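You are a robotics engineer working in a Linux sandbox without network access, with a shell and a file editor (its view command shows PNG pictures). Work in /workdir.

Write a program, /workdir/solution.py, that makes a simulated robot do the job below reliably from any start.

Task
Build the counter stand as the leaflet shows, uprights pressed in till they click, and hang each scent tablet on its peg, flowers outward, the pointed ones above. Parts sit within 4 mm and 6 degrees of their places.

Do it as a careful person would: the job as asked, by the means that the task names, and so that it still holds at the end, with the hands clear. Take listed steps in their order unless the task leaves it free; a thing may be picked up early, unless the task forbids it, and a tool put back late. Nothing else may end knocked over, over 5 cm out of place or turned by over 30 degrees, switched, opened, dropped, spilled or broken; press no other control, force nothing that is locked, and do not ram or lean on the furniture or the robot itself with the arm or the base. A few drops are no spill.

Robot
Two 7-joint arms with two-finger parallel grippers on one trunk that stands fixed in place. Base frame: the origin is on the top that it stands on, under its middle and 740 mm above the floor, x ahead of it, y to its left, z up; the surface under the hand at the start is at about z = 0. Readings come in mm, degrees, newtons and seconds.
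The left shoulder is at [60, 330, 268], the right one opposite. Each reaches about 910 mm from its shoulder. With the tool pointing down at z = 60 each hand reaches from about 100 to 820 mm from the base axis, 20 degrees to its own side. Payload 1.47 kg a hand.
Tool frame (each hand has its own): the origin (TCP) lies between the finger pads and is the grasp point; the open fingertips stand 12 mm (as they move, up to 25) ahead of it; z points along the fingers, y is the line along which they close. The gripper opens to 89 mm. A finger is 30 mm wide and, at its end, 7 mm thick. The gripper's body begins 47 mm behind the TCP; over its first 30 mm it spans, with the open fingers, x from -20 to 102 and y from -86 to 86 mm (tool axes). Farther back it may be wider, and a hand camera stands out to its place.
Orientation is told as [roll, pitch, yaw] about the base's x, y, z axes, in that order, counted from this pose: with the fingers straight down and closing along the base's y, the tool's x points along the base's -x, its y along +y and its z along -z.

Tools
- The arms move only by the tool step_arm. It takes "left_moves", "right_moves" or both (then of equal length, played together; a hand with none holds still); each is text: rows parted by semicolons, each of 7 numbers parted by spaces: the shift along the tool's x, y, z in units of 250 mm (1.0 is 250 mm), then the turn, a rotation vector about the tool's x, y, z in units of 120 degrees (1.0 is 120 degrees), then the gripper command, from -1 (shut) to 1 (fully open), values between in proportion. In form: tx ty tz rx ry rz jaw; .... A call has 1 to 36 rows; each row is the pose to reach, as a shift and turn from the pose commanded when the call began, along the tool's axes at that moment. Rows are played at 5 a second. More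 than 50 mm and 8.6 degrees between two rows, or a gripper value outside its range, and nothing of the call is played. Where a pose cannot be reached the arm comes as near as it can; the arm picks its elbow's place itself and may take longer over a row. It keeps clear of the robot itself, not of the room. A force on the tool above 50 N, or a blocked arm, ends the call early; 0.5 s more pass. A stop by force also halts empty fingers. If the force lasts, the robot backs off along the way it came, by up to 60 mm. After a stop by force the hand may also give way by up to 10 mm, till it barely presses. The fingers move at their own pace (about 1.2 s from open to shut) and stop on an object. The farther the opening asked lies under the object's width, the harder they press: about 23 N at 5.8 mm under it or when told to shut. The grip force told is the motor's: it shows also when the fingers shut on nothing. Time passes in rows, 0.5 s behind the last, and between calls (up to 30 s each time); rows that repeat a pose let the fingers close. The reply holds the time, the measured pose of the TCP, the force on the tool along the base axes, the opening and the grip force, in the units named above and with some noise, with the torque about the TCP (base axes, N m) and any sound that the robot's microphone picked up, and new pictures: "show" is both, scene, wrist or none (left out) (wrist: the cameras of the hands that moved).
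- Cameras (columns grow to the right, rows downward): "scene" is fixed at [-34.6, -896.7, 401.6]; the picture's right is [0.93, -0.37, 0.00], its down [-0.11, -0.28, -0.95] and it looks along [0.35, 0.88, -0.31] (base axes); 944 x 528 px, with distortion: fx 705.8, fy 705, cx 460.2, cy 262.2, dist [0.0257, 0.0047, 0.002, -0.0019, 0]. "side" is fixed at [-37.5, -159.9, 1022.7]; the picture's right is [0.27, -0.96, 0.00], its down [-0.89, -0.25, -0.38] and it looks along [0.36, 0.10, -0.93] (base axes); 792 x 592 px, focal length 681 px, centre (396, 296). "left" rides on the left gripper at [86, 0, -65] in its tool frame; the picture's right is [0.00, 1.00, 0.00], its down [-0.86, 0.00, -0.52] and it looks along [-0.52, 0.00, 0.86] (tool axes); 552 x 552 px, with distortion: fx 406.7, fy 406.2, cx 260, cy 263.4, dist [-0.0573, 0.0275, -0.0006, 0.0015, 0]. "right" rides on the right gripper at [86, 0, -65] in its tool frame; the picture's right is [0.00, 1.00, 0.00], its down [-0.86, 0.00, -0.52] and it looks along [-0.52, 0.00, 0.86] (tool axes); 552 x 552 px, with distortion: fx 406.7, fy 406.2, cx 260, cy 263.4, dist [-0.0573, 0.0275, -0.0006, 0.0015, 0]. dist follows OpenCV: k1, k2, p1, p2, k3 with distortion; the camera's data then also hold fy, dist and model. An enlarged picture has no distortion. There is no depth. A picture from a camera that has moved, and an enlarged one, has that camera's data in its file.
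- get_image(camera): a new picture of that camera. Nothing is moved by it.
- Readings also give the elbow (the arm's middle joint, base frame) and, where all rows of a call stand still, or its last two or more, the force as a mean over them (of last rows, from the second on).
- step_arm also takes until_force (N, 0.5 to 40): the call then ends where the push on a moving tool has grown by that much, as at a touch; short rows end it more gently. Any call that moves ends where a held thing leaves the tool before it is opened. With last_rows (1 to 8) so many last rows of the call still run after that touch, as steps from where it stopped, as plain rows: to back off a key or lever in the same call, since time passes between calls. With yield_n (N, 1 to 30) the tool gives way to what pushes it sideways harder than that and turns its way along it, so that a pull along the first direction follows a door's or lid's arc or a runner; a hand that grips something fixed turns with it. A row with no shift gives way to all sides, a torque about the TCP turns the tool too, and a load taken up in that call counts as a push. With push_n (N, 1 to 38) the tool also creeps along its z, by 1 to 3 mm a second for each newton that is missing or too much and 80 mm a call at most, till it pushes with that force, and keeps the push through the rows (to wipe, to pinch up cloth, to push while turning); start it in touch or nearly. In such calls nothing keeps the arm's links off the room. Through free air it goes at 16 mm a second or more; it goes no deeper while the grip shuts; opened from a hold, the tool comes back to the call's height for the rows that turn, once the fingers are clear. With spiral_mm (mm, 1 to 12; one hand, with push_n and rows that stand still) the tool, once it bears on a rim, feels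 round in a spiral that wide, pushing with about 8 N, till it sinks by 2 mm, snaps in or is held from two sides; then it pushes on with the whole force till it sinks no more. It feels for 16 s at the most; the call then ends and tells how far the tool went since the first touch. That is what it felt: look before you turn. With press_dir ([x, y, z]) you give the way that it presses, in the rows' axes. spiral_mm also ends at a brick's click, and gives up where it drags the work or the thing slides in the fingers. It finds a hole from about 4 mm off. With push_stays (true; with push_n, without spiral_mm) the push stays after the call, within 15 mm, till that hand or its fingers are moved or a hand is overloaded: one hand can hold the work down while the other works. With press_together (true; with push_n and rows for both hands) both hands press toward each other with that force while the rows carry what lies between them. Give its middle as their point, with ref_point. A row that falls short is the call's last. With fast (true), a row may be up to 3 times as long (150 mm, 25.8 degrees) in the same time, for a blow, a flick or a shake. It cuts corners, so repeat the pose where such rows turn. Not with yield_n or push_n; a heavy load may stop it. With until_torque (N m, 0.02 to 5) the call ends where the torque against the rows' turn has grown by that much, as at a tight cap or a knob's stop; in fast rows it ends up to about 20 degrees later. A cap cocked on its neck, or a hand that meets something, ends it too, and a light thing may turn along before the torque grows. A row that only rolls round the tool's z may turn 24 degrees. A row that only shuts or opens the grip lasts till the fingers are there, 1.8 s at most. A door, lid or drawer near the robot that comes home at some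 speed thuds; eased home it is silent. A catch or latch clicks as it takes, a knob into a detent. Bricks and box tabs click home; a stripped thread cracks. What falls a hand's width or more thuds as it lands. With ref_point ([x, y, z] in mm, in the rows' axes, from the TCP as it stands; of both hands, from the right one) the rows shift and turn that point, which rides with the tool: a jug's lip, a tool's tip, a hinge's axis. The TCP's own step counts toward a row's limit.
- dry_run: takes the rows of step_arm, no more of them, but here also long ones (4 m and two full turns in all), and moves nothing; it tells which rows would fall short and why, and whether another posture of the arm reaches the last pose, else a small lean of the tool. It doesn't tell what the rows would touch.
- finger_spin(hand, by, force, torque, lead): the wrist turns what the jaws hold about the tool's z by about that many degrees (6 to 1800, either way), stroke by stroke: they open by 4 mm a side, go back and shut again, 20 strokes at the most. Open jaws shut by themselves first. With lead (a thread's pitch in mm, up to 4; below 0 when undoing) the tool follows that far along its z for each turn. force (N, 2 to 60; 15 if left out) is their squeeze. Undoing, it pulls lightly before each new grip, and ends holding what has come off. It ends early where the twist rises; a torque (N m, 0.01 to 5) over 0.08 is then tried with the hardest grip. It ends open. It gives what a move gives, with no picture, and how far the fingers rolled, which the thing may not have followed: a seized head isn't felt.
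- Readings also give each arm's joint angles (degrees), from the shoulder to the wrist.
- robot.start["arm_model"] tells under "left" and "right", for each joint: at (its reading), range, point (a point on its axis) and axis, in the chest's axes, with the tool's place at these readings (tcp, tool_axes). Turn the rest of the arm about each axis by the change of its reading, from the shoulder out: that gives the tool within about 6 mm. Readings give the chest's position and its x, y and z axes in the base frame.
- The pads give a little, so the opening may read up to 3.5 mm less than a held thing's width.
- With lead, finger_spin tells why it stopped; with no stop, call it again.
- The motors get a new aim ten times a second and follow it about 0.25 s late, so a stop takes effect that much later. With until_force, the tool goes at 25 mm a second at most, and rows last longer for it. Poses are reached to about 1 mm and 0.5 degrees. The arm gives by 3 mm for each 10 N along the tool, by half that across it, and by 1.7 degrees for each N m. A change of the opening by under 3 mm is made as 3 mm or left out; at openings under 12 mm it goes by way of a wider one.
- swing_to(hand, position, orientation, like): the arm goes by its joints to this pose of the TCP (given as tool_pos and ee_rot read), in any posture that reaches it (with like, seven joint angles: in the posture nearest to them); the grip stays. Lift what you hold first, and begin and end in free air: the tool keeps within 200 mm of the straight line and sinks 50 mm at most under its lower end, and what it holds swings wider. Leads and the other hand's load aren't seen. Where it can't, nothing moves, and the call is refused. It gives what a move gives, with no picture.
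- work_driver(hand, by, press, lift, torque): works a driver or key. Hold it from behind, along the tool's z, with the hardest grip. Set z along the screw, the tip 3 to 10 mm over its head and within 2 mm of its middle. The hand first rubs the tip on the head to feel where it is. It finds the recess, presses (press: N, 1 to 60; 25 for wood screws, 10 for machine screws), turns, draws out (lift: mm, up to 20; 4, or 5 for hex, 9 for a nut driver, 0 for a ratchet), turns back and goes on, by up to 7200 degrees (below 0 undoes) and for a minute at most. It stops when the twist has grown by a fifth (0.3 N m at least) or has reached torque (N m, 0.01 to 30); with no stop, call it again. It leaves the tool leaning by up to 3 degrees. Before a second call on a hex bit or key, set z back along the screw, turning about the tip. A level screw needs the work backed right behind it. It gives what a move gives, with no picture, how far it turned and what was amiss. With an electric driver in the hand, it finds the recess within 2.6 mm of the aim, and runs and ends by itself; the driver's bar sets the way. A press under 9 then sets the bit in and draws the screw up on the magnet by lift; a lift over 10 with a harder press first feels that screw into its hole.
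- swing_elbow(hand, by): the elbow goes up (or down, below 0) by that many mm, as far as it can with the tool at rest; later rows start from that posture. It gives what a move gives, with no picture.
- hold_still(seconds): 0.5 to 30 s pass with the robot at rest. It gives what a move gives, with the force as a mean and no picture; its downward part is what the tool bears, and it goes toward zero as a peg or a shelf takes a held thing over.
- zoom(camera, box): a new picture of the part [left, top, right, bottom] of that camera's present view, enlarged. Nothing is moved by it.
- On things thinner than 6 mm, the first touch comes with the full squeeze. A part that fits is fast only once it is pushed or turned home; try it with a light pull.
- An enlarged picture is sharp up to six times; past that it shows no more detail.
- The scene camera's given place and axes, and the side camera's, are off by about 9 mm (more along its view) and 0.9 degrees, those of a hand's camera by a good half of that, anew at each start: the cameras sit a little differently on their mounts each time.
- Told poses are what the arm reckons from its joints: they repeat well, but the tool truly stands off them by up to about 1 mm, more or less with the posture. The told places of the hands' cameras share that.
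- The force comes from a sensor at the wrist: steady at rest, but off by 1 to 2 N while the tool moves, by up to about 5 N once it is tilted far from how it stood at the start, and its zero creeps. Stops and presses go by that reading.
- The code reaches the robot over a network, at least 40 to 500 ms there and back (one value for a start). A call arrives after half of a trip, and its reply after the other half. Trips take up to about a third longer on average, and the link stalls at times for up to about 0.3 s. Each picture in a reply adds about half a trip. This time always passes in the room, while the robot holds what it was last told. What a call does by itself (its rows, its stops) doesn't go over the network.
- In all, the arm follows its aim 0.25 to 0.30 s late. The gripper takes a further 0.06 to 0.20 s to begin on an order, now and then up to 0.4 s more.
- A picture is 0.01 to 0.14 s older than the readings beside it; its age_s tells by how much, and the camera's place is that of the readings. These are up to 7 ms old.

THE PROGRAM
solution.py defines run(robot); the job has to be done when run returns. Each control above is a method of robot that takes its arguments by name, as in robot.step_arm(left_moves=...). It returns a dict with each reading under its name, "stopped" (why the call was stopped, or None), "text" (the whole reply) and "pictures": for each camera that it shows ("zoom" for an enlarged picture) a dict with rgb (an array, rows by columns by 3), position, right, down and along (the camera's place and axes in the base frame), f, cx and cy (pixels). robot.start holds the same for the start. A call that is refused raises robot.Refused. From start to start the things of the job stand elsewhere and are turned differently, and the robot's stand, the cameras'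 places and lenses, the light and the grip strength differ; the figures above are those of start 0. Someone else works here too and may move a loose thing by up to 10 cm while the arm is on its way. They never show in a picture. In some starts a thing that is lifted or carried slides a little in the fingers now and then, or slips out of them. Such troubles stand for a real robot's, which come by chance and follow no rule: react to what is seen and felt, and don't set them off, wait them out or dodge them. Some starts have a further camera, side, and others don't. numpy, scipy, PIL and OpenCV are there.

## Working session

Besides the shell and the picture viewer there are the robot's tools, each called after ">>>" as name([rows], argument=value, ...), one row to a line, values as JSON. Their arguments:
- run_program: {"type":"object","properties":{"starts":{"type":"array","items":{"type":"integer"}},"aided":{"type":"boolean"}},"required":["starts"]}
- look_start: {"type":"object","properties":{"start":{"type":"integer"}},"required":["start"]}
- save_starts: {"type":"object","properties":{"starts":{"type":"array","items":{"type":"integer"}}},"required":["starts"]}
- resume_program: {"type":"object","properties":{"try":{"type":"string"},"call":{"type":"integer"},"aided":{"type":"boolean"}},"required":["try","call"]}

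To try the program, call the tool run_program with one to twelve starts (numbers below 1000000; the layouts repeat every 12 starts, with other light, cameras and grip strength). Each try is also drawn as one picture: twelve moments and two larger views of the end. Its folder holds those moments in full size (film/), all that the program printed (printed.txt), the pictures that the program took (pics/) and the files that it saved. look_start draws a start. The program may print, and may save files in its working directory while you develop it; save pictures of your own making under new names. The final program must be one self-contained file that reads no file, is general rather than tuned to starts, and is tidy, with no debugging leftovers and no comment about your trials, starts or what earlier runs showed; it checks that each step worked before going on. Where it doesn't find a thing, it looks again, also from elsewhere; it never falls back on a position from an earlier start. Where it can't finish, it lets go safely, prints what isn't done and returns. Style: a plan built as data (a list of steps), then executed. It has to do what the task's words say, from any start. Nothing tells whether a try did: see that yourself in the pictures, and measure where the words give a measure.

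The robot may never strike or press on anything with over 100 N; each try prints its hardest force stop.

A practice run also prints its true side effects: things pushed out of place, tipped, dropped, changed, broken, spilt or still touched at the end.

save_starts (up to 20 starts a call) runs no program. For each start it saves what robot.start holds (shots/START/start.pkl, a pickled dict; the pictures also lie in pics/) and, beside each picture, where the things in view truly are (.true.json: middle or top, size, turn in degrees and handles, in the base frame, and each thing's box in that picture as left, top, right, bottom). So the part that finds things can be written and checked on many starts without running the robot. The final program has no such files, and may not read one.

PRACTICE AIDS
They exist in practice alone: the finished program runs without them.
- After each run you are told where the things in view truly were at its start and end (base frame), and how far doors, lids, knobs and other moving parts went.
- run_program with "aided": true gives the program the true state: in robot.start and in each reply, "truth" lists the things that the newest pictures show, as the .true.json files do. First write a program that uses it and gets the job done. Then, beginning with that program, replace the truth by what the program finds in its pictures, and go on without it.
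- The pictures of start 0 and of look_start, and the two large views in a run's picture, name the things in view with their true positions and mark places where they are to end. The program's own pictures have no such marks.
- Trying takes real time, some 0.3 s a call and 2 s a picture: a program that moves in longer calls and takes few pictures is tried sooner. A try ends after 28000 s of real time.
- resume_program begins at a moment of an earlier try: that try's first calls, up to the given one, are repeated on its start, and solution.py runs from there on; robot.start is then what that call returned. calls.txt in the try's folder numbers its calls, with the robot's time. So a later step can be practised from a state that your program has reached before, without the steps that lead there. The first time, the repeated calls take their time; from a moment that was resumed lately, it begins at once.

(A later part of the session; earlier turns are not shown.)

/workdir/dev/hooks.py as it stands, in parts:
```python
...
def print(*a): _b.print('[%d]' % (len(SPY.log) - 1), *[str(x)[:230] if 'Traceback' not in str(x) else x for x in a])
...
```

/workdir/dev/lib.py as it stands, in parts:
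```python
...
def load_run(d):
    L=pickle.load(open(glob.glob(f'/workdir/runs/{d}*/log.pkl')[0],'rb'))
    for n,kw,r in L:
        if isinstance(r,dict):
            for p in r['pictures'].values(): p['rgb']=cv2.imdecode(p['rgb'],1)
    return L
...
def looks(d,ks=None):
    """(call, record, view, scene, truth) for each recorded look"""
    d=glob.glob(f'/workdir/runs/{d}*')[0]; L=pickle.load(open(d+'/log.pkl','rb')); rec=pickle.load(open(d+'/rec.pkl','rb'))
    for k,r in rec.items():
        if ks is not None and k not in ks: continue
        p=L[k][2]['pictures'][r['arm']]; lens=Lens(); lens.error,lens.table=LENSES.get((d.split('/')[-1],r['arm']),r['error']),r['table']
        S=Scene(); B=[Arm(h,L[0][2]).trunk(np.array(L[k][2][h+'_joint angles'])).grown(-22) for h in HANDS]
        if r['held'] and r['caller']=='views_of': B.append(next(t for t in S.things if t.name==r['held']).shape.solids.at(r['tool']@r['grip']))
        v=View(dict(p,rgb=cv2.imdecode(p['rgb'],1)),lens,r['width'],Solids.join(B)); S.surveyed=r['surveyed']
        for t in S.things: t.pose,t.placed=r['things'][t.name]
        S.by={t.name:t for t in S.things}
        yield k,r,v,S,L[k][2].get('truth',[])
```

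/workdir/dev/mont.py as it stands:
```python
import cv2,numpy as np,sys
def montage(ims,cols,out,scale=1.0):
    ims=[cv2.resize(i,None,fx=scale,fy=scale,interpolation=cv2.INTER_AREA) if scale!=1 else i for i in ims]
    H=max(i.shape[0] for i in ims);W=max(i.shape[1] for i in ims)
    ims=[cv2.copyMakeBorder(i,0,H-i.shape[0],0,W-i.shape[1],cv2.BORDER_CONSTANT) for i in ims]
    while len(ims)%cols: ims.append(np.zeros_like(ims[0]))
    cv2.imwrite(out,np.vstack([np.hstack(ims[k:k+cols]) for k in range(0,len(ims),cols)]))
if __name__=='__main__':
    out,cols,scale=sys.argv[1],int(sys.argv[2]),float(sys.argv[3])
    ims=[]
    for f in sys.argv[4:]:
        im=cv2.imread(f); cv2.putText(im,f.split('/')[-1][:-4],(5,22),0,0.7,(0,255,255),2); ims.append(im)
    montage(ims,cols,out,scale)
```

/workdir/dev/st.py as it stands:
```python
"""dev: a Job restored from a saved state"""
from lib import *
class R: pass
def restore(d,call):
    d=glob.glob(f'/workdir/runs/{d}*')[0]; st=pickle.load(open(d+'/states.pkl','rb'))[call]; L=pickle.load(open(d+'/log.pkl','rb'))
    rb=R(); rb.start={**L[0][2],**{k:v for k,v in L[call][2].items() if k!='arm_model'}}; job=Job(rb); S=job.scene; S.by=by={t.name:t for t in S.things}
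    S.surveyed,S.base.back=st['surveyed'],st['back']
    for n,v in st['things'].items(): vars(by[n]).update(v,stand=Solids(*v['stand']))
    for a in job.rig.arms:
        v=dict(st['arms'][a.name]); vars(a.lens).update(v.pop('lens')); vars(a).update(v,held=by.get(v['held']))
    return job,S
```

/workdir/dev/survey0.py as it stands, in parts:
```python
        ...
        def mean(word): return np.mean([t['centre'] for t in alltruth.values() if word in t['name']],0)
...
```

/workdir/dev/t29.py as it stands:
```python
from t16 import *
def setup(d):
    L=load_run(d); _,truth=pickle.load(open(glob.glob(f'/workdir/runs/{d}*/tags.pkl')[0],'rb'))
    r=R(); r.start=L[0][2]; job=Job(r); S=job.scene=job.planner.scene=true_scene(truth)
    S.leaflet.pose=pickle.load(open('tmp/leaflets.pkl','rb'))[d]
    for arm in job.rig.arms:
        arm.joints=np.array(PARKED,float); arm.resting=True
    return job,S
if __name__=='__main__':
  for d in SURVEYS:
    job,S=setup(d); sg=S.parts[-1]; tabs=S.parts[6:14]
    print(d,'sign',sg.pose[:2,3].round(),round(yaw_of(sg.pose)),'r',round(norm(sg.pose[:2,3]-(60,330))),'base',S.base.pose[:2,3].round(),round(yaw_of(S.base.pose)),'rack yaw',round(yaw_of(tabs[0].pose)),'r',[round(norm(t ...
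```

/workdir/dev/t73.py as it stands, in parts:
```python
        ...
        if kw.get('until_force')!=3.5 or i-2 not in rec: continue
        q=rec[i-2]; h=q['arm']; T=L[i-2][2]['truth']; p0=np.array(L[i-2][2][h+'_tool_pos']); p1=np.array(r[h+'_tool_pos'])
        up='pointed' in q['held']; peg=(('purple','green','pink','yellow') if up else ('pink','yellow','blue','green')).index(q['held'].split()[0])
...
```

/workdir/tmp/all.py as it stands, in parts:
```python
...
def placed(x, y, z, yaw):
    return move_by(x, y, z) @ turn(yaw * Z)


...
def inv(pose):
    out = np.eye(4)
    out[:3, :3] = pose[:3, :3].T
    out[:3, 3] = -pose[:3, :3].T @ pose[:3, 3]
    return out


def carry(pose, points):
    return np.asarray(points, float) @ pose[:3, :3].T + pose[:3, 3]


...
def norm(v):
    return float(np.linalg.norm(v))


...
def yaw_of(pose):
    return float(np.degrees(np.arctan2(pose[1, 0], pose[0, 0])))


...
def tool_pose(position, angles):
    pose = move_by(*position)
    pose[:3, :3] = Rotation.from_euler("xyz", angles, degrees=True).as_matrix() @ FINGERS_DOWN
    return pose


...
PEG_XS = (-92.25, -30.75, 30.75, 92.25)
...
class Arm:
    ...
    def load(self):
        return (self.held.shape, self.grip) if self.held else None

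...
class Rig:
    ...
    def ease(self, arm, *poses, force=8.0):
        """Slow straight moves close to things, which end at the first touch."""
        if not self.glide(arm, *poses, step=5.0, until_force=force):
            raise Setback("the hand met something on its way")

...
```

>>> run_program(starts=[152,153,154,155,156,157,158,159], aided=true)

```text
start 152: the program ran to its end; ended at 947 s after 438 calls; force stops 0; side effects: none; picture: runs/025_start152/film.png
truly, at the start (base frame, mm): marble stand base middle [360.0, 74.0, 12.0], turned -94.0 degrees; plain peg rail middle [167.0, 55.0, 11.0], turned 112.0 degrees; arched scent tablet middle [348.0, -266.0, 37.0], turned -107.0 degrees; arched scent tablet middle [265.0, -170.0, 37.0], turned -107.0 degrees; arched scent tablet middle [418.0, -216.0, 37.0], turned -107.0 degrees; arched scent tablet middle [296.0, -250.0, 37.0], turned -107.0 degrees; slotted peg rail middle [489.0, 63.0, 11.0], turned -88.0 degrees; pointed scent tablet middle [246.0, -235.0, 37.0], turned -107.0 degrees; pointed scent tablet middle [399.0, -281.0, 37.0], turned -107.0 degrees; pointed scent tablet middle [316.0, -185.0, 37.0], turned -107.0 degrees; pointed scent tablet middle [368.0, -201.0, 37.0], turned -107.0 degrees; header sign middle [364.0, 360.0, 31.0], turned -82.0 degrees; short upright middle [504.0, 341.0, 65.0], turned -68.0 degrees; short upright middle [525.0, 289.0, 65.0], turned -68.0 degrees; tall upright middle [550.0, 360.0, 107.0], turned -68.0 degrees; tall upright middle [571.0, 308.0, 107.0], turned -68.0 degrees
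truly, at the end (base frame, mm): marble stand base middle [359.0, 74.0, 12.0], turned -94.0 degrees; plain peg rail middle [334.0, 75.0, 113.0], turned -94.0 degrees; arched scent tablet middle [335.0, 168.0, 89.0], turned -94.0 degrees; arched scent tablet middle [331.0, 107.0, 89.0], turned -94.0 degrees; arched scent tablet middle [326.0, 45.0, 89.0], turned -94.0 degrees; arched scent tablet middle [322.0, -17.0, 89.0], turned -94.0 degrees; slotted peg rail middle [388.0, 72.0, 197.0], turned -94.0 degrees; pointed scent tablet middle [389.0, 165.0, 173.0], turned -94.0 degrees; pointed scent tablet middle [385.0, 103.0, 173.0], turned -93.0 degrees; pointed scent tablet middle [378.0, 42.0, 173.0], turned -94.0 degrees; pointed scent tablet middle [375.0, -20.0, 173.0], turned -95.0 degrees; header sign middle [400.0, 71.0, 224.0], turned -94.0 degrees; short upright middle [337.0, -63.0, 65.0], turned -82.0 degrees; short upright middle [357.0, 212.0, 65.0], turned -162.0 degrees; tall upright middle [391.0, -67.0, 107.0], turned -109.0 degrees; tall upright middle [411.0, 208.0, 107.0], turned -120.0 degrees
[24]    swing off [-51.4   0.4  33.3  97.7  -2.3  83.8   4.7] [ 15.2  -0.  -15.3   0.    0.2   0.   -0. ]
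[95]    swing off [  5.   -2.2   0.1 113.1  -0.1  68.9 119.2] [ 15.9  -0.1 -15.4  -0.1  -0.7  -0.    0.5]
[331] mount the pink pointed tablet: the pink pointed tablet is 4.2 mm and 1.1 degrees off
[352] mount the pink pointed tablet: the pink pointed tablet is 5.4 mm and 1.1 degrees off
[438] The stand is built and the tablets are hung.
[438] robot time 947.3 cpu 166

start 153: the program ran to its end; ended at 917 s after 432 calls; force stops 0; side effects: none; picture: runs/025_start153/film.png
truly, at the start (base frame, mm): marble stand base middle [383.0, -17.0, 12.0], turned -93.0 degrees; plain peg rail middle [150.0, -20.0, 11.0], turned 117.0 degrees; arched scent tablet middle [399.0, -313.0, 37.0], turned -97.0 degrees; arched scent tablet middle [301.0, -232.0, 37.0], turned -97.0 degrees; arched scent tablet middle [460.0, -252.0, 37.0], turned -97.0 degrees; arched scent tablet middle [345.0, -306.0, 37.0], turned -97.0 degrees; slotted peg rail middle [608.0, 169.0, 11.0], turned 79.0 degrees; pointed scent tablet middle [293.0, -299.0, 37.0], turned -97.0 degrees; pointed scent tablet middle [451.0, -320.0, 37.0], turned -97.0 degrees; pointed scent tablet middle [354.0, -239.0, 37.0], turned -97.0 degrees; pointed scent tablet middle [408.0, -246.0, 37.0], turned -97.0 degrees; header sign middle [290.0, 236.0, 31.0], turned -104.0 degrees; short upright middle [382.0, 290.0, 65.0], turned -96.0 degrees; short upright middle [377.0, 234.0, 65.0], turned -96.0 degrees; tall upright middle [432.0, 285.0, 107.0], turned -96.0 degrees; tall upright middle [426.0, 229.0, 107.0], turned -96.0 degrees
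truly, at the end (base frame, mm): marble stand base middle [383.0, -17.0, 12.0], turned -93.0 degrees; plain peg rail middle [358.0, -16.0, 113.0], turned -93.0 degrees; arched scent tablet middle [357.0, 77.0, 89.0], turned -92.0 degrees; arched scent tablet middle [355.0, 15.0, 89.0], turned -92.0 degrees; arched scent tablet middle [351.0, -46.0, 89.0], turned -92.0 degrees; arched scent tablet middle [349.0, -108.0, 89.0], turned -93.0 degrees; slotted peg rail middle [412.0, -17.0, 197.0], turned -93.0 degrees; pointed scent tablet middle [411.0, 76.0, 174.0], turned -92.0 degrees; pointed scent tablet middle [407.0, 14.0, 174.0], turned -92.0 degrees; pointed scent tablet middle [405.0, -48.0, 174.0], turned -92.0 degrees; pointed scent tablet middle [402.0, -110.0, 174.0], turned -93.0 degrees; header sign middle [425.0, -18.0, 224.0], turned -92.0 degrees; short upright middle [365.0, -154.0, 65.0], turned -147.0 degrees; short upright middle [377.0, 122.0, 65.0], turned 47.0 degrees; tall upright middle [431.0, 119.0, 107.0], turned -134.0 degrees; tall upright middle [419.0, -156.0, 107.0], turned -92.0 degrees
[50]    swing off [-112.5    1.4   45.6   97.    -2.6   83.2   28.4] [ 15.   -0.2 -15.3   0.    0.5  -0.   -0.3]
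[372] mount the header sign: it sits otherwise than was planned for
[386] mount the header sign: its corner didn't go into the slot
[388] mount the header sign: the stand may have been moved
[407] mount the header sign: its corner didn't go into the slot
[432] The stand is built and the tablets are hung.
[432] robot time 916.9 cpu 162

start 154: the program ran to its end; ended at 1023 s after 445 calls; force stops 0; side effects: none; picture: runs/025_start154/film.png
truly, at the start (base frame, mm): marble stand base middle [369.0, 73.0, 12.0], turned -90.0 degrees; plain peg rail middle [173.0, 107.0, 11.0], turned 58.0 degrees; arched scent tablet middle [269.0, -219.0, 37.0], turned -78.0 degrees; arched scent tablet middle [149.0, -176.0, 37.0], turned -78.0 degrees; arched scent tablet middle [306.0, -141.0, 37.0], turned -78.0 degrees; arched scent tablet middle [216.0, -231.0, 37.0], turned -78.0 degrees; slotted peg rail middle [475.0, 85.0, 11.0], turned -87.0 degrees; pointed scent tablet middle [164.0, -242.0, 37.0], turned -78.0 degrees; pointed scent tablet middle [320.0, -208.0, 37.0], turned -78.0 degrees; pointed scent tablet middle [201.0, -164.0, 37.0], turned -78.0 degrees; pointed scent tablet middle [254.0, -153.0, 37.0], turned -78.0 degrees; header sign middle [327.0, 349.0, 31.0], turned -77.0 degrees; short upright middle [506.0, 344.0, 65.0], turned -70.0 degrees; short upright middle [525.0, 291.0, 65.0], turned -70.0 degrees; tall upright middle [553.0, 361.0, 107.0], turned -70.0 degrees; tall upright middle [572.0, 309.0, 107.0], turned -70.0 degrees
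truly, at the end (base frame, mm): marble stand base middle [368.0, 74.0, 12.0], turned -90.0 degrees; plain peg rail middle [343.0, 74.0, 113.0], turned -90.0 degrees; arched scent tablet middle [339.0, 167.0, 89.0], turned -90.0 degrees; arched scent tablet middle [339.0, 105.0, 89.0], turned -90.0 degrees; arched scent tablet middle [337.0, 43.0, 89.0], turned -91.0 degrees; arched scent tablet middle [338.0, -19.0, 89.0], turned -91.0 degrees; slotted peg rail middle [397.0, 74.0, 197.0], turned -90.0 degrees; pointed scent tablet middle [393.0, 167.0, 173.0], turned -90.0 degrees; pointed scent tablet middle [393.0, 105.0, 173.0], turned -91.0 degrees; pointed scent tablet middle [393.0, 43.0, 173.0], turned -91.0 degrees; pointed scent tablet middle [392.0, -19.0, 173.0], turned -90.0 degrees; header sign middle [408.0, 74.0, 224.0], turned -90.0 degrees; short upright middle [357.0, 212.0, 65.0], turned 175.0 degrees; short upright middle [355.0, -64.0, 65.0], turned -101.0 degrees; tall upright middle [409.0, -65.0, 107.0], turned -102.0 degrees; tall upright middle [411.0, 211.0, 107.0], turned -124.0 degrees
[24]    swing off [-51.5   1.6  33.1  96.6  -2.3  83.7   4.3] [ 36.   -0.2 -36.7  -0.1   0.9   0.1  -1. ]
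[89] mount the right tall upright: the tenon didn't go into its socket
[313]    swing off [-116.8    2.2   49.    99.     0.8   83.8   70.7] [ 16.1  -0.4 -16.6  -0.    1.   -0.   -0.5]
[445] The stand is built and the tablets are hung.
[445] robot time 1022.4 cpu 156

start 155: the program ran to its end; ended at 941 s after 400 calls; force stops 0; side effects: none; picture: runs/025_start155/film.png
truly, at the start (base frame, mm): marble stand base middle [363.0, 89.0, 12.0], turned -89.0 degrees; plain peg rail middle [189.0, 117.0, 11.0], turned 113.0 degrees; arched scent tablet middle [255.0, -202.0, 37.0], turned -94.0 degrees; arched scent tablet middle [153.0, -127.0, 37.0], turned -94.0 degrees; arched scent tablet middle [312.0, -137.0, 37.0], turned -94.0 degrees; arched scent tablet middle [201.0, -198.0, 37.0], turned -94.0 degrees; slotted peg rail middle [470.0, 78.0, 11.0], turned -92.0 degrees; pointed scent tablet middle [148.0, -195.0, 37.0], turned -94.0 degrees; pointed scent tablet middle [308.0, -205.0, 37.0], turned -94.0 degrees; pointed scent tablet middle [206.0, -130.0, 37.0], turned -94.0 degrees; pointed scent tablet middle [260.0, -134.0, 37.0], turned -94.0 degrees; header sign middle [221.0, 354.0, 31.0], turned -117.0 degrees; short upright middle [495.0, 363.0, 65.0], turned -112.0 degrees; short upright middle [474.0, 311.0, 65.0], turned -112.0 degrees; tall upright middle [541.0, 345.0, 107.0], turned -112.0 degrees; tall upright middle [520.0, 293.0, 107.0], turned -112.0 degrees
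truly, at the end (base frame, mm): marble stand base middle [363.0, 89.0, 12.0], turned -89.0 degrees; plain peg rail middle [338.0, 88.0, 113.0], turned -89.0 degrees; arched scent tablet middle [332.0, 181.0, 89.0], turned -89.0 degrees; arched scent tablet middle [334.0, 119.0, 89.0], turned -89.0 degrees; arched scent tablet middle [334.0, 57.0, 89.0], turned -89.0 degrees; arched scent tablet middle [334.0, -5.0, 89.0], turned -90.0 degrees; slotted peg rail middle [392.0, 89.0, 197.0], turned -89.0 degrees; pointed scent tablet middle [386.0, 182.0, 173.0], turned -89.0 degrees; pointed scent tablet middle [387.0, 120.0, 173.0], turned -90.0 degrees; pointed scent tablet middle [388.0, 58.0, 173.0], turned -89.0 degrees; pointed scent tablet middle [390.0, -4.0, 173.0], turned -90.0 degrees; header sign middle [404.0, 90.0, 224.0], turned 91.0 degrees; short upright middle [350.0, 226.0, 65.0], turned 167.0 degrees; short upright middle [353.0, -50.0, 65.0], turned -153.0 degrees; tall upright middle [407.0, -49.0, 107.0], turned -146.0 degrees; tall upright middle [404.0, 227.0, 107.0], turned -154.0 degrees
[200]    swing off [-110.4    2.1   48.2   97.8   -2.4   80.2   32.8] [ 15.   -0.5 -15.5   0.1   1.   -0.1  -0.6]
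[400] The stand is built and the tablets are hung.
[400] robot time 940.5 cpu 149

start 156: the program ran to its end; ended at 617 s after 211 calls; force stops 0; side effects: none; picture: runs/025_start156/film.png
truly, at the start (base frame, mm): marble stand base middle [354.0, -73.0, 12.0], turned -87.0 degrees; plain peg rail middle [145.0, -10.0, 11.0], turned -81.0 degrees; arched scent tablet middle [266.0, -389.0, 37.0], turned -99.0 degrees; arched scent tablet middle [171.0, -306.0, 37.0], turned -99.0 degrees; arched scent tablet middle [329.0, -330.0, 37.0], turned -99.0 degrees; arched scent tablet middle [212.0, -381.0, 37.0], turned -99.0 degrees; slotted peg rail middle [527.0, 98.0, 11.0], turned -78.0 degrees; pointed scent tablet middle [160.0, -373.0, 37.0], turned -99.0 degrees; pointed scent tablet middle [318.0, -398.0, 37.0], turned -99.0 degrees; pointed scent tablet middle [223.0, -314.0, 37.0], turned -99.0 degrees; pointed scent tablet middle [276.0, -322.0, 37.0], turned -99.0 degrees; header sign middle [214.0, 229.0, 31.0], turned -112.0 degrees; short upright middle [341.0, 262.0, 65.0], turned -93.0 degrees; short upright middle [338.0, 206.0, 65.0], turned -93.0 degrees; tall upright middle [391.0, 259.0, 107.0], turned -93.0 degrees; tall upright middle [388.0, 203.0, 107.0], turned -93.0 degrees
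truly, at the end (base frame, mm): marble stand base middle [354.0, -73.0, 12.0], turned -87.0 degrees; plain peg rail middle [89.0, 20.0, 11.0], turned -81.0 degrees; arched scent tablet middle [266.0, -389.0, 37.0], turned -99.0 degrees; arched scent tablet middle [171.0, -306.0, 37.0], turned -99.0 degrees; arched scent tablet middle [329.0, -330.0, 37.0], turned -99.0 degrees; arched scent tablet middle [212.0, -381.0, 37.0], turned -99.0 degrees; slotted peg rail middle [527.0, 98.0, 11.0], turned -78.0 degrees; pointed scent tablet middle [160.0, -373.0, 37.0], turned -99.0 degrees; pointed scent tablet middle [318.0, -398.0, 37.0], turned -99.0 degrees; pointed scent tablet middle [223.0, -314.0, 37.0], turned -99.0 degrees; pointed scent tablet middle [276.0, -322.0, 37.0], turned -99.0 degrees; header sign middle [214.0, 229.0, 31.0], turned -112.0 degrees; short upright middle [336.0, 64.0, 65.0], turned -163.0 degrees; short upright middle [349.0, -211.0, 65.0], turned 176.0 degrees; tall upright middle [403.0, -209.0, 107.0], turned -139.0 degrees; tall upright middle [390.0, 67.0, 107.0], turned -54.0 degrees
[145] mount the plain rail: it isn't where it was
[153] mount the plain rail: no grasp was found that leads to its place
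[154]    swing off [  60.7  -69.7  -10.   128.9   11.   101.4 -146.8] [-34.1   4.4   5.7  -2.   13.9   9.3 -24.6]
[160] mount the plain rail: no grasp was found that leads to its place
[163] mount the plain rail: no grasp was found that leads to its place
[167] mount the plain rail: no grasp was found that leads to its place
[172] mount the plain rail: no grasp was found that leads to its place
[179] mount the plain rail: no grasp was found that leads to its place
[184] mount the plain rail: no grasp was found that leads to its place
[188] mount the plain rail: no grasp was found that leads to its place
[200] mount the plain rail: no grasp was found that leads to its place
[204] mount the plain rail: no grasp was found that leads to its place
[206] mount the plain rail: no grasp was found that leads to its place
[210]    swing off [-110.7    3.5   47.5   80.1   -2.8  108.    30.6] [ 18.3  -0.6 -19.3  -0.2   0.9   0.1  -0.9]
[211] Not done: mount the plain rail. Not in place: plain rail, slotted rail, pink arched tablet, yellow arched tablet, blue arched tablet, green arched tablet, purple pointed tablet, green pointed tablet, pink pointed tablet, yellow po
[211] robot time 617.3 cpu 251

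start 157: the program ran to its end; ended at 936 s after 433 calls; force stops 0; side effects: none; picture: runs/025_start157/film.png
truly, at the start (base frame, mm): marble stand base middle [271.0, 79.0, 12.0], turned -113.0 degrees; plain peg rail middle [93.0, 68.0, 11.0], turned -85.0 degrees; arched scent tablet middle [397.0, -239.0, 37.0], turned -75.0 degrees; arched scent tablet middle [276.0, -202.0, 37.0], turned -75.0 degrees; arched scent tablet middle [430.0, -160.0, 37.0], turned -75.0 degrees; arched scent tablet middle [345.0, -254.0, 37.0], turned -75.0 degrees; slotted peg rail middle [462.0, 143.0, 11.0], turned -89.0 degrees; pointed scent tablet middle [293.0, -267.0, 37.0], turned -75.0 degrees; pointed scent tablet middle [448.0, -226.0, 37.0], turned -75.0 degrees; pointed scent tablet middle [327.0, -188.0, 37.0], turned -75.0 degrees; pointed scent tablet middle [379.0, -174.0, 37.0], turned -75.0 degrees; header sign middle [194.0, 337.0, 31.0], turned -58.0 degrees; short upright middle [326.0, 393.0, 65.0], turned -104.0 degrees; short upright middle [313.0, 339.0, 65.0], turned -104.0 degrees; tall upright middle [375.0, 381.0, 107.0], turned -104.0 degrees; tall upright middle [361.0, 327.0, 107.0], turned -104.0 degrees
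truly, at the end (base frame, mm): marble stand base middle [271.0, 79.0, 12.0], turned -113.0 degrees; plain peg rail middle [248.0, 89.0, 113.0], turned -113.0 degrees; arched scent tablet middle [280.0, 176.0, 89.0], turned -114.0 degrees; arched scent tablet middle [256.0, 119.0, 89.0], turned -113.0 degrees; arched scent tablet middle [231.0, 63.0, 89.0], turned -113.0 degrees; arched scent tablet middle [206.0, 6.0, 89.0], turned -113.0 degrees; slotted peg rail middle [298.0, 68.0, 197.0], turned -113.0 degrees; pointed scent tablet middle [330.0, 156.0, 173.0], turned -114.0 degrees; pointed scent tablet middle [305.0, 99.0, 173.0], turned -114.0 degrees; pointed scent tablet middle [281.0, 42.0, 173.0], turned -113.0 degrees; pointed scent tablet middle [256.0, -15.0, 173.0], turned -113.0 degrees; header sign middle [309.0, 64.0, 224.0], turned 67.0 degrees; short upright middle [205.0, -43.0, 65.0], turned 144.0 degrees; short upright middle [315.0, 211.0, 65.0], turned -146.0 degrees; tall upright middle [255.0, -64.0, 107.0], turned 154.0 degrees; tall upright middle [364.0, 189.0, 107.0], turned -122.0 degrees
[3]    swing off [-58.6   1.8  30.9  92.7  -0.4  87.  -25. ] [ 19.6  -0.2 -20.2  -0.1   0.7   0.   -0.5]
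[285]    swing off [-79.   -2.3  29.   75.2   1.8 102.5  89.4] [-18.2  -0.9  17.2   0.1   1.   -0.   -0.8]
[371] mount the yellow pointed tablet: the yellow pointed tablet is 4.0 mm and 1.0 degrees off
[433] The stand is built and the tablets are hung.
[433] robot time 936.4 cpu 157

start 158: the program ran to its end; ended at 1658 s after 657 calls; force stops 0; side effects: none; picture: runs/025_start158/film.png
truly, at the start (base frame, mm): marble stand base middle [360.0, -24.0, 12.0], turned -86.0 degrees; plain peg rail middle [157.0, 8.0, 11.0], turned -112.0 degrees; arched scent tablet middle [373.0, -340.0, 37.0], turned -80.0 degrees; arched scent tablet middle [256.0, -291.0, 37.0], turned -80.0 degrees; arched scent tablet middle [414.0, -264.0, 37.0], turned -80.0 degrees; arched scent tablet middle [320.0, -349.0, 37.0], turned -80.0 degrees; slotted peg rail middle [540.0, 192.0, 11.0], turned 80.0 degrees; pointed scent tablet middle [267.0, -358.0, 37.0], turned -80.0 degrees; pointed scent tablet middle [425.0, -331.0, 37.0], turned -80.0 degrees; pointed scent tablet middle [308.0, -282.0, 37.0], turned -80.0 degrees; pointed scent tablet middle [361.0, -273.0, 37.0], turned -80.0 degrees; header sign middle [194.0, 248.0, 31.0], turned -103.0 degrees; short upright middle [395.0, 242.0, 65.0], turned -97.0 degrees; short upright middle [388.0, 186.0, 65.0], turned -97.0 degrees; tall upright middle [445.0, 236.0, 107.0], turned -97.0 degrees; tall upright middle [438.0, 180.0, 107.0], turned -97.0 degrees
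truly, at the end (base frame, mm): marble stand base middle [360.0, -24.0, 12.0], turned -86.0 degrees; plain peg rail middle [335.0, -26.0, 113.0], turned -86.0 degrees; arched scent tablet middle [325.0, 67.0, 89.0], turned -87.0 degrees; arched scent tablet middle [328.0, 5.0, 89.0], turned -86.0 degrees; arched scent tablet middle [335.0, -57.0, 89.0], turned -86.0 degrees; arched scent tablet middle [337.0, -119.0, 89.0], turned -86.0 degrees; slotted peg rail middle [389.0, -22.0, 197.0], turned -86.0 degrees; pointed scent tablet middle [380.0, 71.0, 173.0], turned -86.0 degrees; pointed scent tablet middle [383.0, 9.0, 173.0], turned -86.0 degrees; pointed scent tablet middle [387.0, -53.0, 173.0], turned -86.0 degrees; pointed scent tablet middle [391.0, -115.0, 173.0], turned -86.0 degrees; header sign middle [401.0, -20.0, 224.0], turned -86.0 degrees; short upright middle [339.0, 113.0, 65.0], turned 28.0 degrees; short upright middle [358.0, -162.0, 65.0], turned -95.0 degrees; tall upright middle [393.0, 117.0, 107.0], turned -136.0 degrees; tall upright middle [411.0, -159.0, 107.0], turned -91.0 degrees
[166] mount the slotted rail: the hand was stopped on its way
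[167] the slotted rail has slipped from the fingers
[209]    swing off [  66.2   -9.1    0.5   99.9   -9.7   84.2 -116.6] [-67.5 -30.3  -1.   57.8  15.8 -32.3 265.1]
[209] mount the pink arched tablet: a swing was stopped: stopped (right hand): the held thing left the tool; the commanded pose is now the measured one
[210] the pink arched tablet has slipped from the fingers
[217] mount the pink arched tablet: no grasp was found that leads to its place
[223] mount the pink arched tablet: no grasp was found that leads to its place
[232] mount the pink arched tablet: it isn't where it was
[240] mount the pink arched tablet: no grasp was found that leads to its place
[249] mount the pink arched tablet: it stands otherwise than was planned for
[259] mount the pink arched tablet: it stands otherwise than was planned for
[266] mount the pink arched tablet: no grasp was found that leads to its place
[277] mount the pink arched tablet: it isn't where it was
[285] mount the pink arched tablet: no grasp was found that leads to its place
[293] mount the pink arched tablet: no grasp was found that leads to its place
[299] mount the pink arched tablet: no grasp was found that leads to its place
[319]    swing off [-111.7    3.    49.2   98.7    2.1   83.1   75.4] [ 17.4  -0.6 -17.9  -0.2   1.1   0.1  -0.7]
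[356] mount the blue arched tablet: it sits otherwise than was planned for
[377]    swing off [  65.5   -9.7    0.2  113.3  -10.8   72.8 -107.5] [-38.3 -22.5   0.5  29.6   0.6  -9.2 -12.5]
[377] mount the blue arched tablet: a swing was stopped: stopped (left hand): the held thing left the tool; the commanded pose is now the measured one
[378] the blue arched tablet has slipped from the fingers
[657] The stand is built and the tablets are hung.
[657] robot time 1657.9 cpu 490

start 159: the program ran to its end; ended at 998 s after 424 calls; force stops 0; side effects: none; picture: runs/025_start159/film.png
truly, at the start (base frame, mm): marble stand base middle [414.0, -17.0, 12.0], turned -96.0 degrees; plain peg rail middle [222.0, -10.0, 11.0], turned -120.0 degrees; arched scent tablet middle [345.0, -352.0, 37.0], turned -105.0 degrees; arched scent tablet middle [260.0, -258.0, 37.0], turned -105.0 degrees; arched scent tablet middle [414.0, -300.0, 37.0], turned -105.0 degrees; arched scent tablet middle [293.0, -338.0, 37.0], turned -105.0 degrees; slotted peg rail middle [559.0, 169.0, 11.0], turned 102.0 degrees; pointed scent tablet middle [242.0, -324.0, 37.0], turned -105.0 degrees; pointed scent tablet middle [396.0, -366.0, 37.0], turned -105.0 degrees; pointed scent tablet middle [311.0, -272.0, 37.0], turned -105.0 degrees; pointed scent tablet middle [363.0, -286.0, 37.0], turned -105.0 degrees; header sign middle [276.0, 276.0, 31.0], turned -87.0 degrees; short upright middle [378.0, 277.0, 65.0], turned -100.0 degrees; short upright middle [369.0, 222.0, 65.0], turned -100.0 degrees; tall upright middle [428.0, 269.0, 107.0], turned -100.0 degrees; tall upright middle [418.0, 214.0, 107.0], turned -100.0 degrees
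truly, at the end (base frame, mm): marble stand base middle [414.0, -17.0, 12.0], turned -96.0 degrees; plain peg rail middle [389.0, -14.0, 113.0], turned -96.0 degrees; arched scent tablet middle [394.0, 79.0, 89.0], turned -96.0 degrees; arched scent tablet middle [388.0, 17.0, 89.0], turned -96.0 degrees; arched scent tablet middle [382.0, -44.0, 89.0], turned -96.0 degrees; arched scent tablet middle [375.0, -106.0, 89.0], turned -96.0 degrees; slotted peg rail middle [443.0, -19.0, 197.0], turned -96.0 degrees; pointed scent tablet middle [449.0, 74.0, 173.0], turned -96.0 degrees; pointed scent tablet middle [443.0, 12.0, 173.0], turned -96.0 degrees; pointed scent tablet middle [434.0, -50.0, 173.0], turned -95.0 degrees; pointed scent tablet middle [430.0, -111.0, 173.0], turned -96.0 degrees; header sign middle [455.0, -21.0, 224.0], turned -96.0 degrees; short upright middle [416.0, 122.0, 65.0], turned -82.0 degrees; short upright middle [388.0, -153.0, 65.0], turned -83.0 degrees; tall upright middle [470.0, 116.0, 107.0], turned -112.0 degrees; tall upright middle [442.0, -158.0, 107.0], turned -91.0 degrees
[362] check the upper row: the pink pointed tablet is 3.7 mm and 1.1 degrees off
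[399] mount the header sign: it sits otherwise than was planned for
[421]    swing off [ 12.8   1.2  18.1  98.5 -15.1  80.  -46.8] [ 33.4  -0.1 -33.9   0.2   0.7  -0.2  -0.5]
[424] The stand is built and the tablets are hung.
[424] robot time 998.1 cpu 163
```

```bash
cd /workdir && export OMP_NUM_THREADS=1; wc -l tmp/mc_a.txt; grep -E "NONE|NOSTOP|LOOP|!" tmp/mc_a.txt | cut -c1-230; cat > dev/t75.py <<'E'
# along-peg offsets of the tablets: when let go, and after
from lib import *
rows=[]
for d in sorted(glob.glob('runs/02[0345]_*')):
    L=pickle.load(open(d+'/log.pkl','rb')); rec=pickle.load(open(d+'/rec.pkl','rb'))
    for i,(n,kw,r) in enumerate(L):
        if kw.get('until_force')!=2 or i+3 not in rec: continue
        j=max(k for k in rec if k<i); q=rec[j]; h=q['arm']; T=L[j][2]['truth']; p0=np.array(L[j][2][h+'_tool_pos']); p1=np.array(r[h+'_tool_pos'])
        up='pointed' in q['held']; peg=(('purple','green','pink','yellow') if up else ('pink','yellow','blue','green')).index(q['held'].split()[0])
        t=min((t for t in T if 'tablet' in t['name']),key=lambda t:norm(np.array(t['centre'])-p0))
        T2=L[i+3][2]['truth']; t2=min((t for t in T2 if 'tablet' in t['name']),key=lambda t:norm(np.array(t['centre'])-p1))
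        B=[t for t in T2 if 'base' in t['name']]
        if not B: continue
        base=placed(*B[0]['centre'][:2],0,yaw_of(q['things']['base'][0]))
        want=np.array((PEG_XS[peg],(42 if up else -12)-18,(186 if up else 102)+8.5-3-49+31))
        c=carry(inv(base),np.array(t['centre'])+p1-p0)-want; c2=carry(inv(base),t2['centre'])-want
        tool=tool_pose(p1,r[h+'_ee_rot']); a=(inv(base)@tool)[:3,2]
        rows.append((int(d[5:8]),int(d[-3:]),i,up,peg,h=='left',*c,*c2,np.degrees(np.arctan2(a[1],-a[2])),bool(r['stopped'])))
R=np.array(rows,float); pickle.dump(R,open('tmp/t75.pkl','wb'))
for b in np.unique(R[:,0]):
  for up in (0,1):
    s=R[(R[:,0]==b)&(R[:,3]==up)]
    print(b,'up',up,len(s),'held dy %.2f+-%.2f dz %.2f | after dy %.2f+-%.2f | change %.2f+-%.2f'%(s[:,7].mean(),s[:,7].std(),s[:,8].mean(),s[:,10].mean(),s[:,10].std(),(s[:,10]-s[:,7]).mean(),(s[:,10]-s[:,7]).std()))
np.set_printoptions(precision=1); print(R[np.abs(R[:,10])>2.6])
E
python3 dev/t75.py
```

```text
66 tmp/mc_a.txt
251 l0 l0 l0 l0 NONE l1 l1 l1 l1 l1 l3 l1 l1 l1 r0 30s :: 353 73 -74 | 260 -188 -103 | 419 364 -78 | 260 324 -104 | 108 207 72 | 482 159 80 | 494 -178 -89
256 l0 l0 l0 l0 l18 l1 r12^r1 r41^r1 !routel1 l21^l3 r14^r4 r4 r14^r4 !routel5 l0 47s :: 275 -96 -95 | 259 -381 -89 | 458 192 -49 | 220 179 -88 | 129 16 95 | 608 172 107 | 474 -395 -90
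20.0 up 0 28 held dy -0.57+-0.90 dz 0.39 | after dy -0.35+-0.91 | change 0.22+-0.55
20.0 up 1 28 held dy 0.19+-1.01 dz 0.82 | after dy 0.31+-1.04 | change 0.12+-0.51
23.0 up 0 32 held dy -0.44+-0.90 dz 0.24 | after dy -0.14+-0.92 | change 0.30+-0.75
23.0 up 1 31 held dy 0.46+-1.05 dz 0.71 | after dy 0.40+-1.11 | change -0.07+-0.61
24.0 up 0 32 held dy -0.47+-0.69 dz -0.04 | after dy 0.10+-0.71 | change 0.57+-0.53
24.0 up 1 33 held dy 0.64+-0.91 dz 0.85 | after dy 0.96+-0.92 | change 0.32+-0.57
25.0 up 0 28 held dy -0.18+-0.84 dz 0.44 | after dy -0.16+-0.94 | change 0.01+-0.51
25.0 up 1 32 held dy -0.38+-1.77 dz 0.91 | after dy -0.17+-1.93 | change 0.21+-0.84
[[ 23.  142.  362.    1.    1.    0.    1.1  -2.2   0.6   0.7  -3.    0.5   7.9   0. ]
 [ 24.  146.  447.    1.    3.    0.    1.2   1.8   1.3   1.7   2.9  -0.5   7.3   0. ]
 [ 24.  148.  302.    1.    0.    1.   -0.7   1.7   3.   -1.2   3.7   0.5   4.7   1. ]
 [ 25.  152.  328.    1.    2.    1.   -0.4  -5.2   2.1   0.9  -4.6  -0.5  14.9   0. ]
 [ 25.  152.  349.    1.    2.    1.    0.8  -5.9   1.3   1.   -5.6  -0.5  15.1   0. ]
 [ 25.  152.  370.    1.    2.    1.   -0.5  -3.5   1.5   0.8  -3.6  -0.5  14.8   0. ]
 [ 25.  157.  368.    1.    3.    1.   -0.2   0.1   0.9   0.2  -3.4  -0.5  14.8   0. ]
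 [ 25.  159.  333.    1.    2.    1.   -0.7   2.4   2.   -0.4   3.3   0.5  13.5   0. ]]
```

```bash
pkill -f mc3.py; cd /workdir; ls; wc -l src/*.py; ls runs | tail -30; cat dev/t70.py
```

```text
__pycache__
dev
pics
runs
shots
solution.py
src
start0
tmp
   184 src/01_geometry.py
   197 src/02_shapes.py
   363 src/03_vision.py
    91 src/04_search.py
   367 src/05_arm.py
   326 src/06_parts.py
   127 src/07_scene.py
   172 src/08_planning.py
   419 src/09_job.py
  2246 total
020_start132
020_start133
020_start134
020_start135
021_start129
022_start133
023_start136
023_start137
023_start138
023_start139
023_start140
023_start141
023_start142
023_start143
024_start144
024_start145
024_start146
024_start147
024_start148
024_start149
024_start150
024_start151
025_start152
025_start153
025_start154
025_start155
025_start156
025_start157
025_start158
025_start159
from st import *
job,S=restore('023_start142',320); p=S.by['purple pointed tablet']; p.pose=p.last_seen; pl=job.planner
print(p.pose.round(2), p.centre(p.pose))
for t in S.things:
    if t.pose is not None and t is not p: print(t.name,t.pose[:3,3].round(),round(yaw_of(t.pose)), 'gap %.0f'%Solids.join([t.shape.solids.at(t.pose),t.stand]).gap(carry_balls(p.pose,p.shape.balls)))
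for arm in job.rig.arms:
  for i,g in enumerate(p.grasps):
    tool=p.pose@g.tool
    if tool[2,2]>LEVEL: continue
    room=pl.room(arm,p); grip=inv(g.tool)
    gap=hand_gap(arm.hand(g.opening),[backed_off(p,grip,tool),tool],Solids.join([room,p.shape.solids.at(p.pose)]))
    if gap<0: continue
    w=pl.way_to_take(arm,p,p.pose,g)
    print(arm.name,i,'appr',g.tool[:3,2].round(2),'x',g.tool[:3,0].round(2),'gap %.1f'%gap,'postures',len(arm.postures(tool)),'way',w is not None, 'seat', w and pl.way_to_seat(arm,p,grip,g.width) is not None)
```

```bash
cd /workdir; cat src/08_planning.py
```

```text
# ---------------------------------------------------------------- choosing grasps and ways

HOVER_HEIGHTS = (25, 65, 110)
LEAST_GAP = 1.0
LEVEL = 0.1   # the most that the fingers may point upward


@dataclass
class Way:
    """Straight moves of the tool that begin and end in free air, and the posture to begin in."""
    cost: float
    joints: np.ndarray
    poses: list
    part_pose: np.ndarray


def backed_off(part, grip, tool):
    """The tool's pose drawn back along the fingers till they are clear of the part."""
    balls = carry_balls(grip, part.shape.balls)
    near = balls[np.abs(balls[:, 0]) < 16 + balls[:, 3] + 20]
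    return tool @ move_by(0, 0, (near[:, 2] - near[:, 3]).min() - 35)


class Planner:
    """Finds ways for the arms that keep clear of what the scene holds."""

    def __init__(self, rig, scene):
        self.rig, self.scene = rig, scene
        self.daring = 0.0   # grows with each setback, so that the next choices are other ones

    def whim(self):
        return self.daring * self.rig.random.normal()

    def room(self, arm, *without):
        other = self.rig.other(arm)
        return Solids.join([self.scene.room(*without), TOP, other.solids(PARKED)])

    def easiest_posture(self, arm, poses, room):
        """The easiest posture with the tool at one of the poses, of which earlier ones are preferred."""
        hand = arm.hand(arm.width, arm.load)
        options = [(arm.strain(joints) + 0.5 * rank + self.whim(), joints, pose)
                   for rank, pose in enumerate(poses) for joints in arm.postures(pose)]
        for _, joints, pose in sorted(options, key=lambda option: option[0]):
            if next(arm.gaps(joints, room, hand)) > 15:
                return joints, pose
        raise NoWay("the arm can't get there")

    def best_way(self, arm, options, room, hands):
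        """Of (clearance, poses, part's pose), the best that the arm can follow, from as far as it can.

        The way begins and ends some way up, or else back along the fingers; hands are the
        balls that fill the hand as it comes and as it goes.
        """
        def promise(option):
            strain = min(map(arm.strain, arm.postures(option[1][0])), default=np.inf)
            return strain - min(option[0], 8) + self.whim()
        for gap, poses, part_pose in sorted(options, key=promise)[:10]:
            for outward in (Z, -poses[0][:3, 2]):
                way = None
                for height in HOVER_HEIGHTS:
                    whole = [shifted(poses[0], height * outward), *poses, shifted(poses[-1], height * outward)]
                    if min(hand_gap(hands[0], whole[:2], room), hand_gap(hands[1], whole[-2:], room)) < 2:
                        break
                    path = line_up(arm, whole, room)
                    if path is None or way and arm.strain(path) > way.cost + min(gap, 8) + 2:
                        break
                    way = Way(arm.strain(path) - min(gap, 8), path[0], whole, part_pose)
                if way:
                    return way
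        return None

    def way_to_take(self, arm, part, pose, grasp):
        """The way to a grasp of the part at this pose, and out again with it."""
        room, grip, options = self.room(arm, part), inv(grasp.tool), []
        with_part = Solids.join([room, part.shape.solids.at(pose)])
        hands = arm.hand(grasp.opening), arm.hand(grasp.width, (part.shape, grip))
        seated = part.miss(pose, part.goal)[0] < 22
        out = [part.goal[:3, :3] @ offset for offset in part.way_in[::-1]] if seated else [35 * Z]
        for turned in (pose @ spin for spin in part.turns):
            tool = turned @ grasp.tool
            if tool[2, 2] > LEVEL:
                continue
            near = backed_off(part, grip, tool)
            gap = hand_gap(hands[0], [near, tool], with_part)
            if gap > LEAST_GAP:
                options.append((gap, [near, tool, *(shifted(tool, shift) for shift in out)], turned))
        return self.best_way(arm, options, room, hands)

    def way_to_leave(self, arm, part, grip, width, goal, way_in):
        """The way to bring a held part to a goal by these offsets, and to go from it."""
        room, options = self.room(arm, part), []
        with_part = Solids.join([room, part.shape.solids.at(goal)])
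        hands = arm.hand(width, (part.shape, grip)), arm.hand(width + part.release)
        for turned in (goal @ spin for spin in part.turns):
            poses = [shifted(turned @ inv(grip), goal[:3, :3] @ offset) for offset in way_in]
            if poses[-1][2, 2] > LEVEL:
                continue
            away = backed_off(part, grip, poses[-1])
            gap = hand_gap(hands[1], [away, poses[-1]], with_part)
            if gap > 0:
                gap = min(gap + 1, hand_gap(arm.hand(width), poses, room), hand_gap(hands[0], poses[:2], room) + 5)
            if gap > LEAST_GAP:
                options.append((gap, [*poses, away], turned))
        return self.best_way(arm, options, room, hands)

    def way_to_seat(self, arm, part, grip, width):
        return self.way_to_leave(arm, part, grip, width, part.goal, part.way_in)

    def choose(self, part):
        """An arm, a grasp and the way to it, with the test that a stopover has to pass.

        Best is a grasp that reaches the seat. Else the part is first set down so that one
        does, or at least so that it can be stood up.
        """
        @functools.cache
        def to_seat(arm, grasp):
            return self.way_to_seat(arm, part, inv(grasp.tool), grasp.width)

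        @functools.cache
        def takes(unusual):
            return [(grasp.cost + way.cost + 4 * arm.resting + self.whim(), arm, grasp, way)
                    for arm, grasp in pairs if (grasp.cost >= UNUSUAL) == unusual
                    and (way := self.way_to_take(arm, part, part.pose, grasp))]

        def mountable(pose):
            return any(to_seat(arm, grasp) and self.way_to_take(arm, part, pose, grasp)
                       for arm, grasp in pairs if grasp.cost < UNUSUAL)

        def raisable(pose):
            return any(self.way_to_take(arm, part, pose, grasp) for arm, grasp in pairs if grasp.tool[2, 2] < -0.6)
        pairs = sorted(itertools.product(self.rig.arms, part.grasps), key=lambda pair: pair[1].cost)
        for suits, unusual in itertools.product((mountable, raisable), (False, True)):
            direct = [(cost + to_seat(arm, grasp).cost, arm, grasp, way)
                      for cost, arm, grasp, way in takes(unusual) if to_seat(arm, grasp)]
            for _, arm, grasp, way in sorted(direct or takes(unusual), key=lambda take: take[0]):
                if direct or self.way_to_stopover(arm, part, inv(grasp.tool), grasp.width, suits):
                    return arm, grasp, way, suits
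        raise NoWay("no grasp was found that leads to its place")

    def free_spots(self, arm, part):
        """Places on the table with plenty of room about them, the handiest for the arm first."""
        room, handy = self.scene.room(part), arm.shoulder * (1, 0.6, 0) + 300 * X
        radius = norm(part.shape.centre) + 10
        spots = [np.array([x, y, 0.0]) for x in range(180, 600, 30) for y in range(-390, 400, 30)
                 if np.hypot(x - arm.shoulder[0], abs(y) - abs(arm.shoulder[1])) > 170]
        gaps = [room.gap(np.array([[*spot[:2], z, radius] for z in (20, 120)])) for spot in spots]
        chosen = []
        for spot, gap in sorted(zip(spots, gaps), key=lambda entry: norm(entry[0] - handy) - 8 * (entry[1] + self.whim())):
            if gap > 10 and all(norm(spot - other) > 100 for other in chosen):
                chosen.append(spot)
        return chosen[:4]

    def way_to_stopover(self, arm, part, grip, width, suits=None):
        """The way to put a held part back into its holder or down on the table, in a pose that suits.

        If any pose will do, the last resort is to lower it as it hangs under the hand.
        """
        rests = part.stopovers()
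        if suits is None:
            hanging = tool_pose((0, 0, 0), (0, 0, 0))
            balls = carry_balls(hanging, arm.hand(width, (part.shape, grip)))
            rests.append(shifted(hanging @ grip, (2 - min(balls[:, 2] - balls[:, 3])) * Z))
        poses = [placed(*spot, yaw) @ rest for rest in rests
                 for spot in self.free_spots(arm, part) for yaw in (-90, -45, -135, 0, 180, 45, 135, 90)]
        goals = [(pose, [pose[2, :3] * z for z in (50, 8, 0)]) for pose in poses]
        for goal, way_in in [(part.home, part.way_in)] * (part.home is not None) + goals:
            way = self.way_to_leave(arm, part, grip, width, goal, way_in)
            if way and (suits is None or suits(goal)):
                return way
        return None
```

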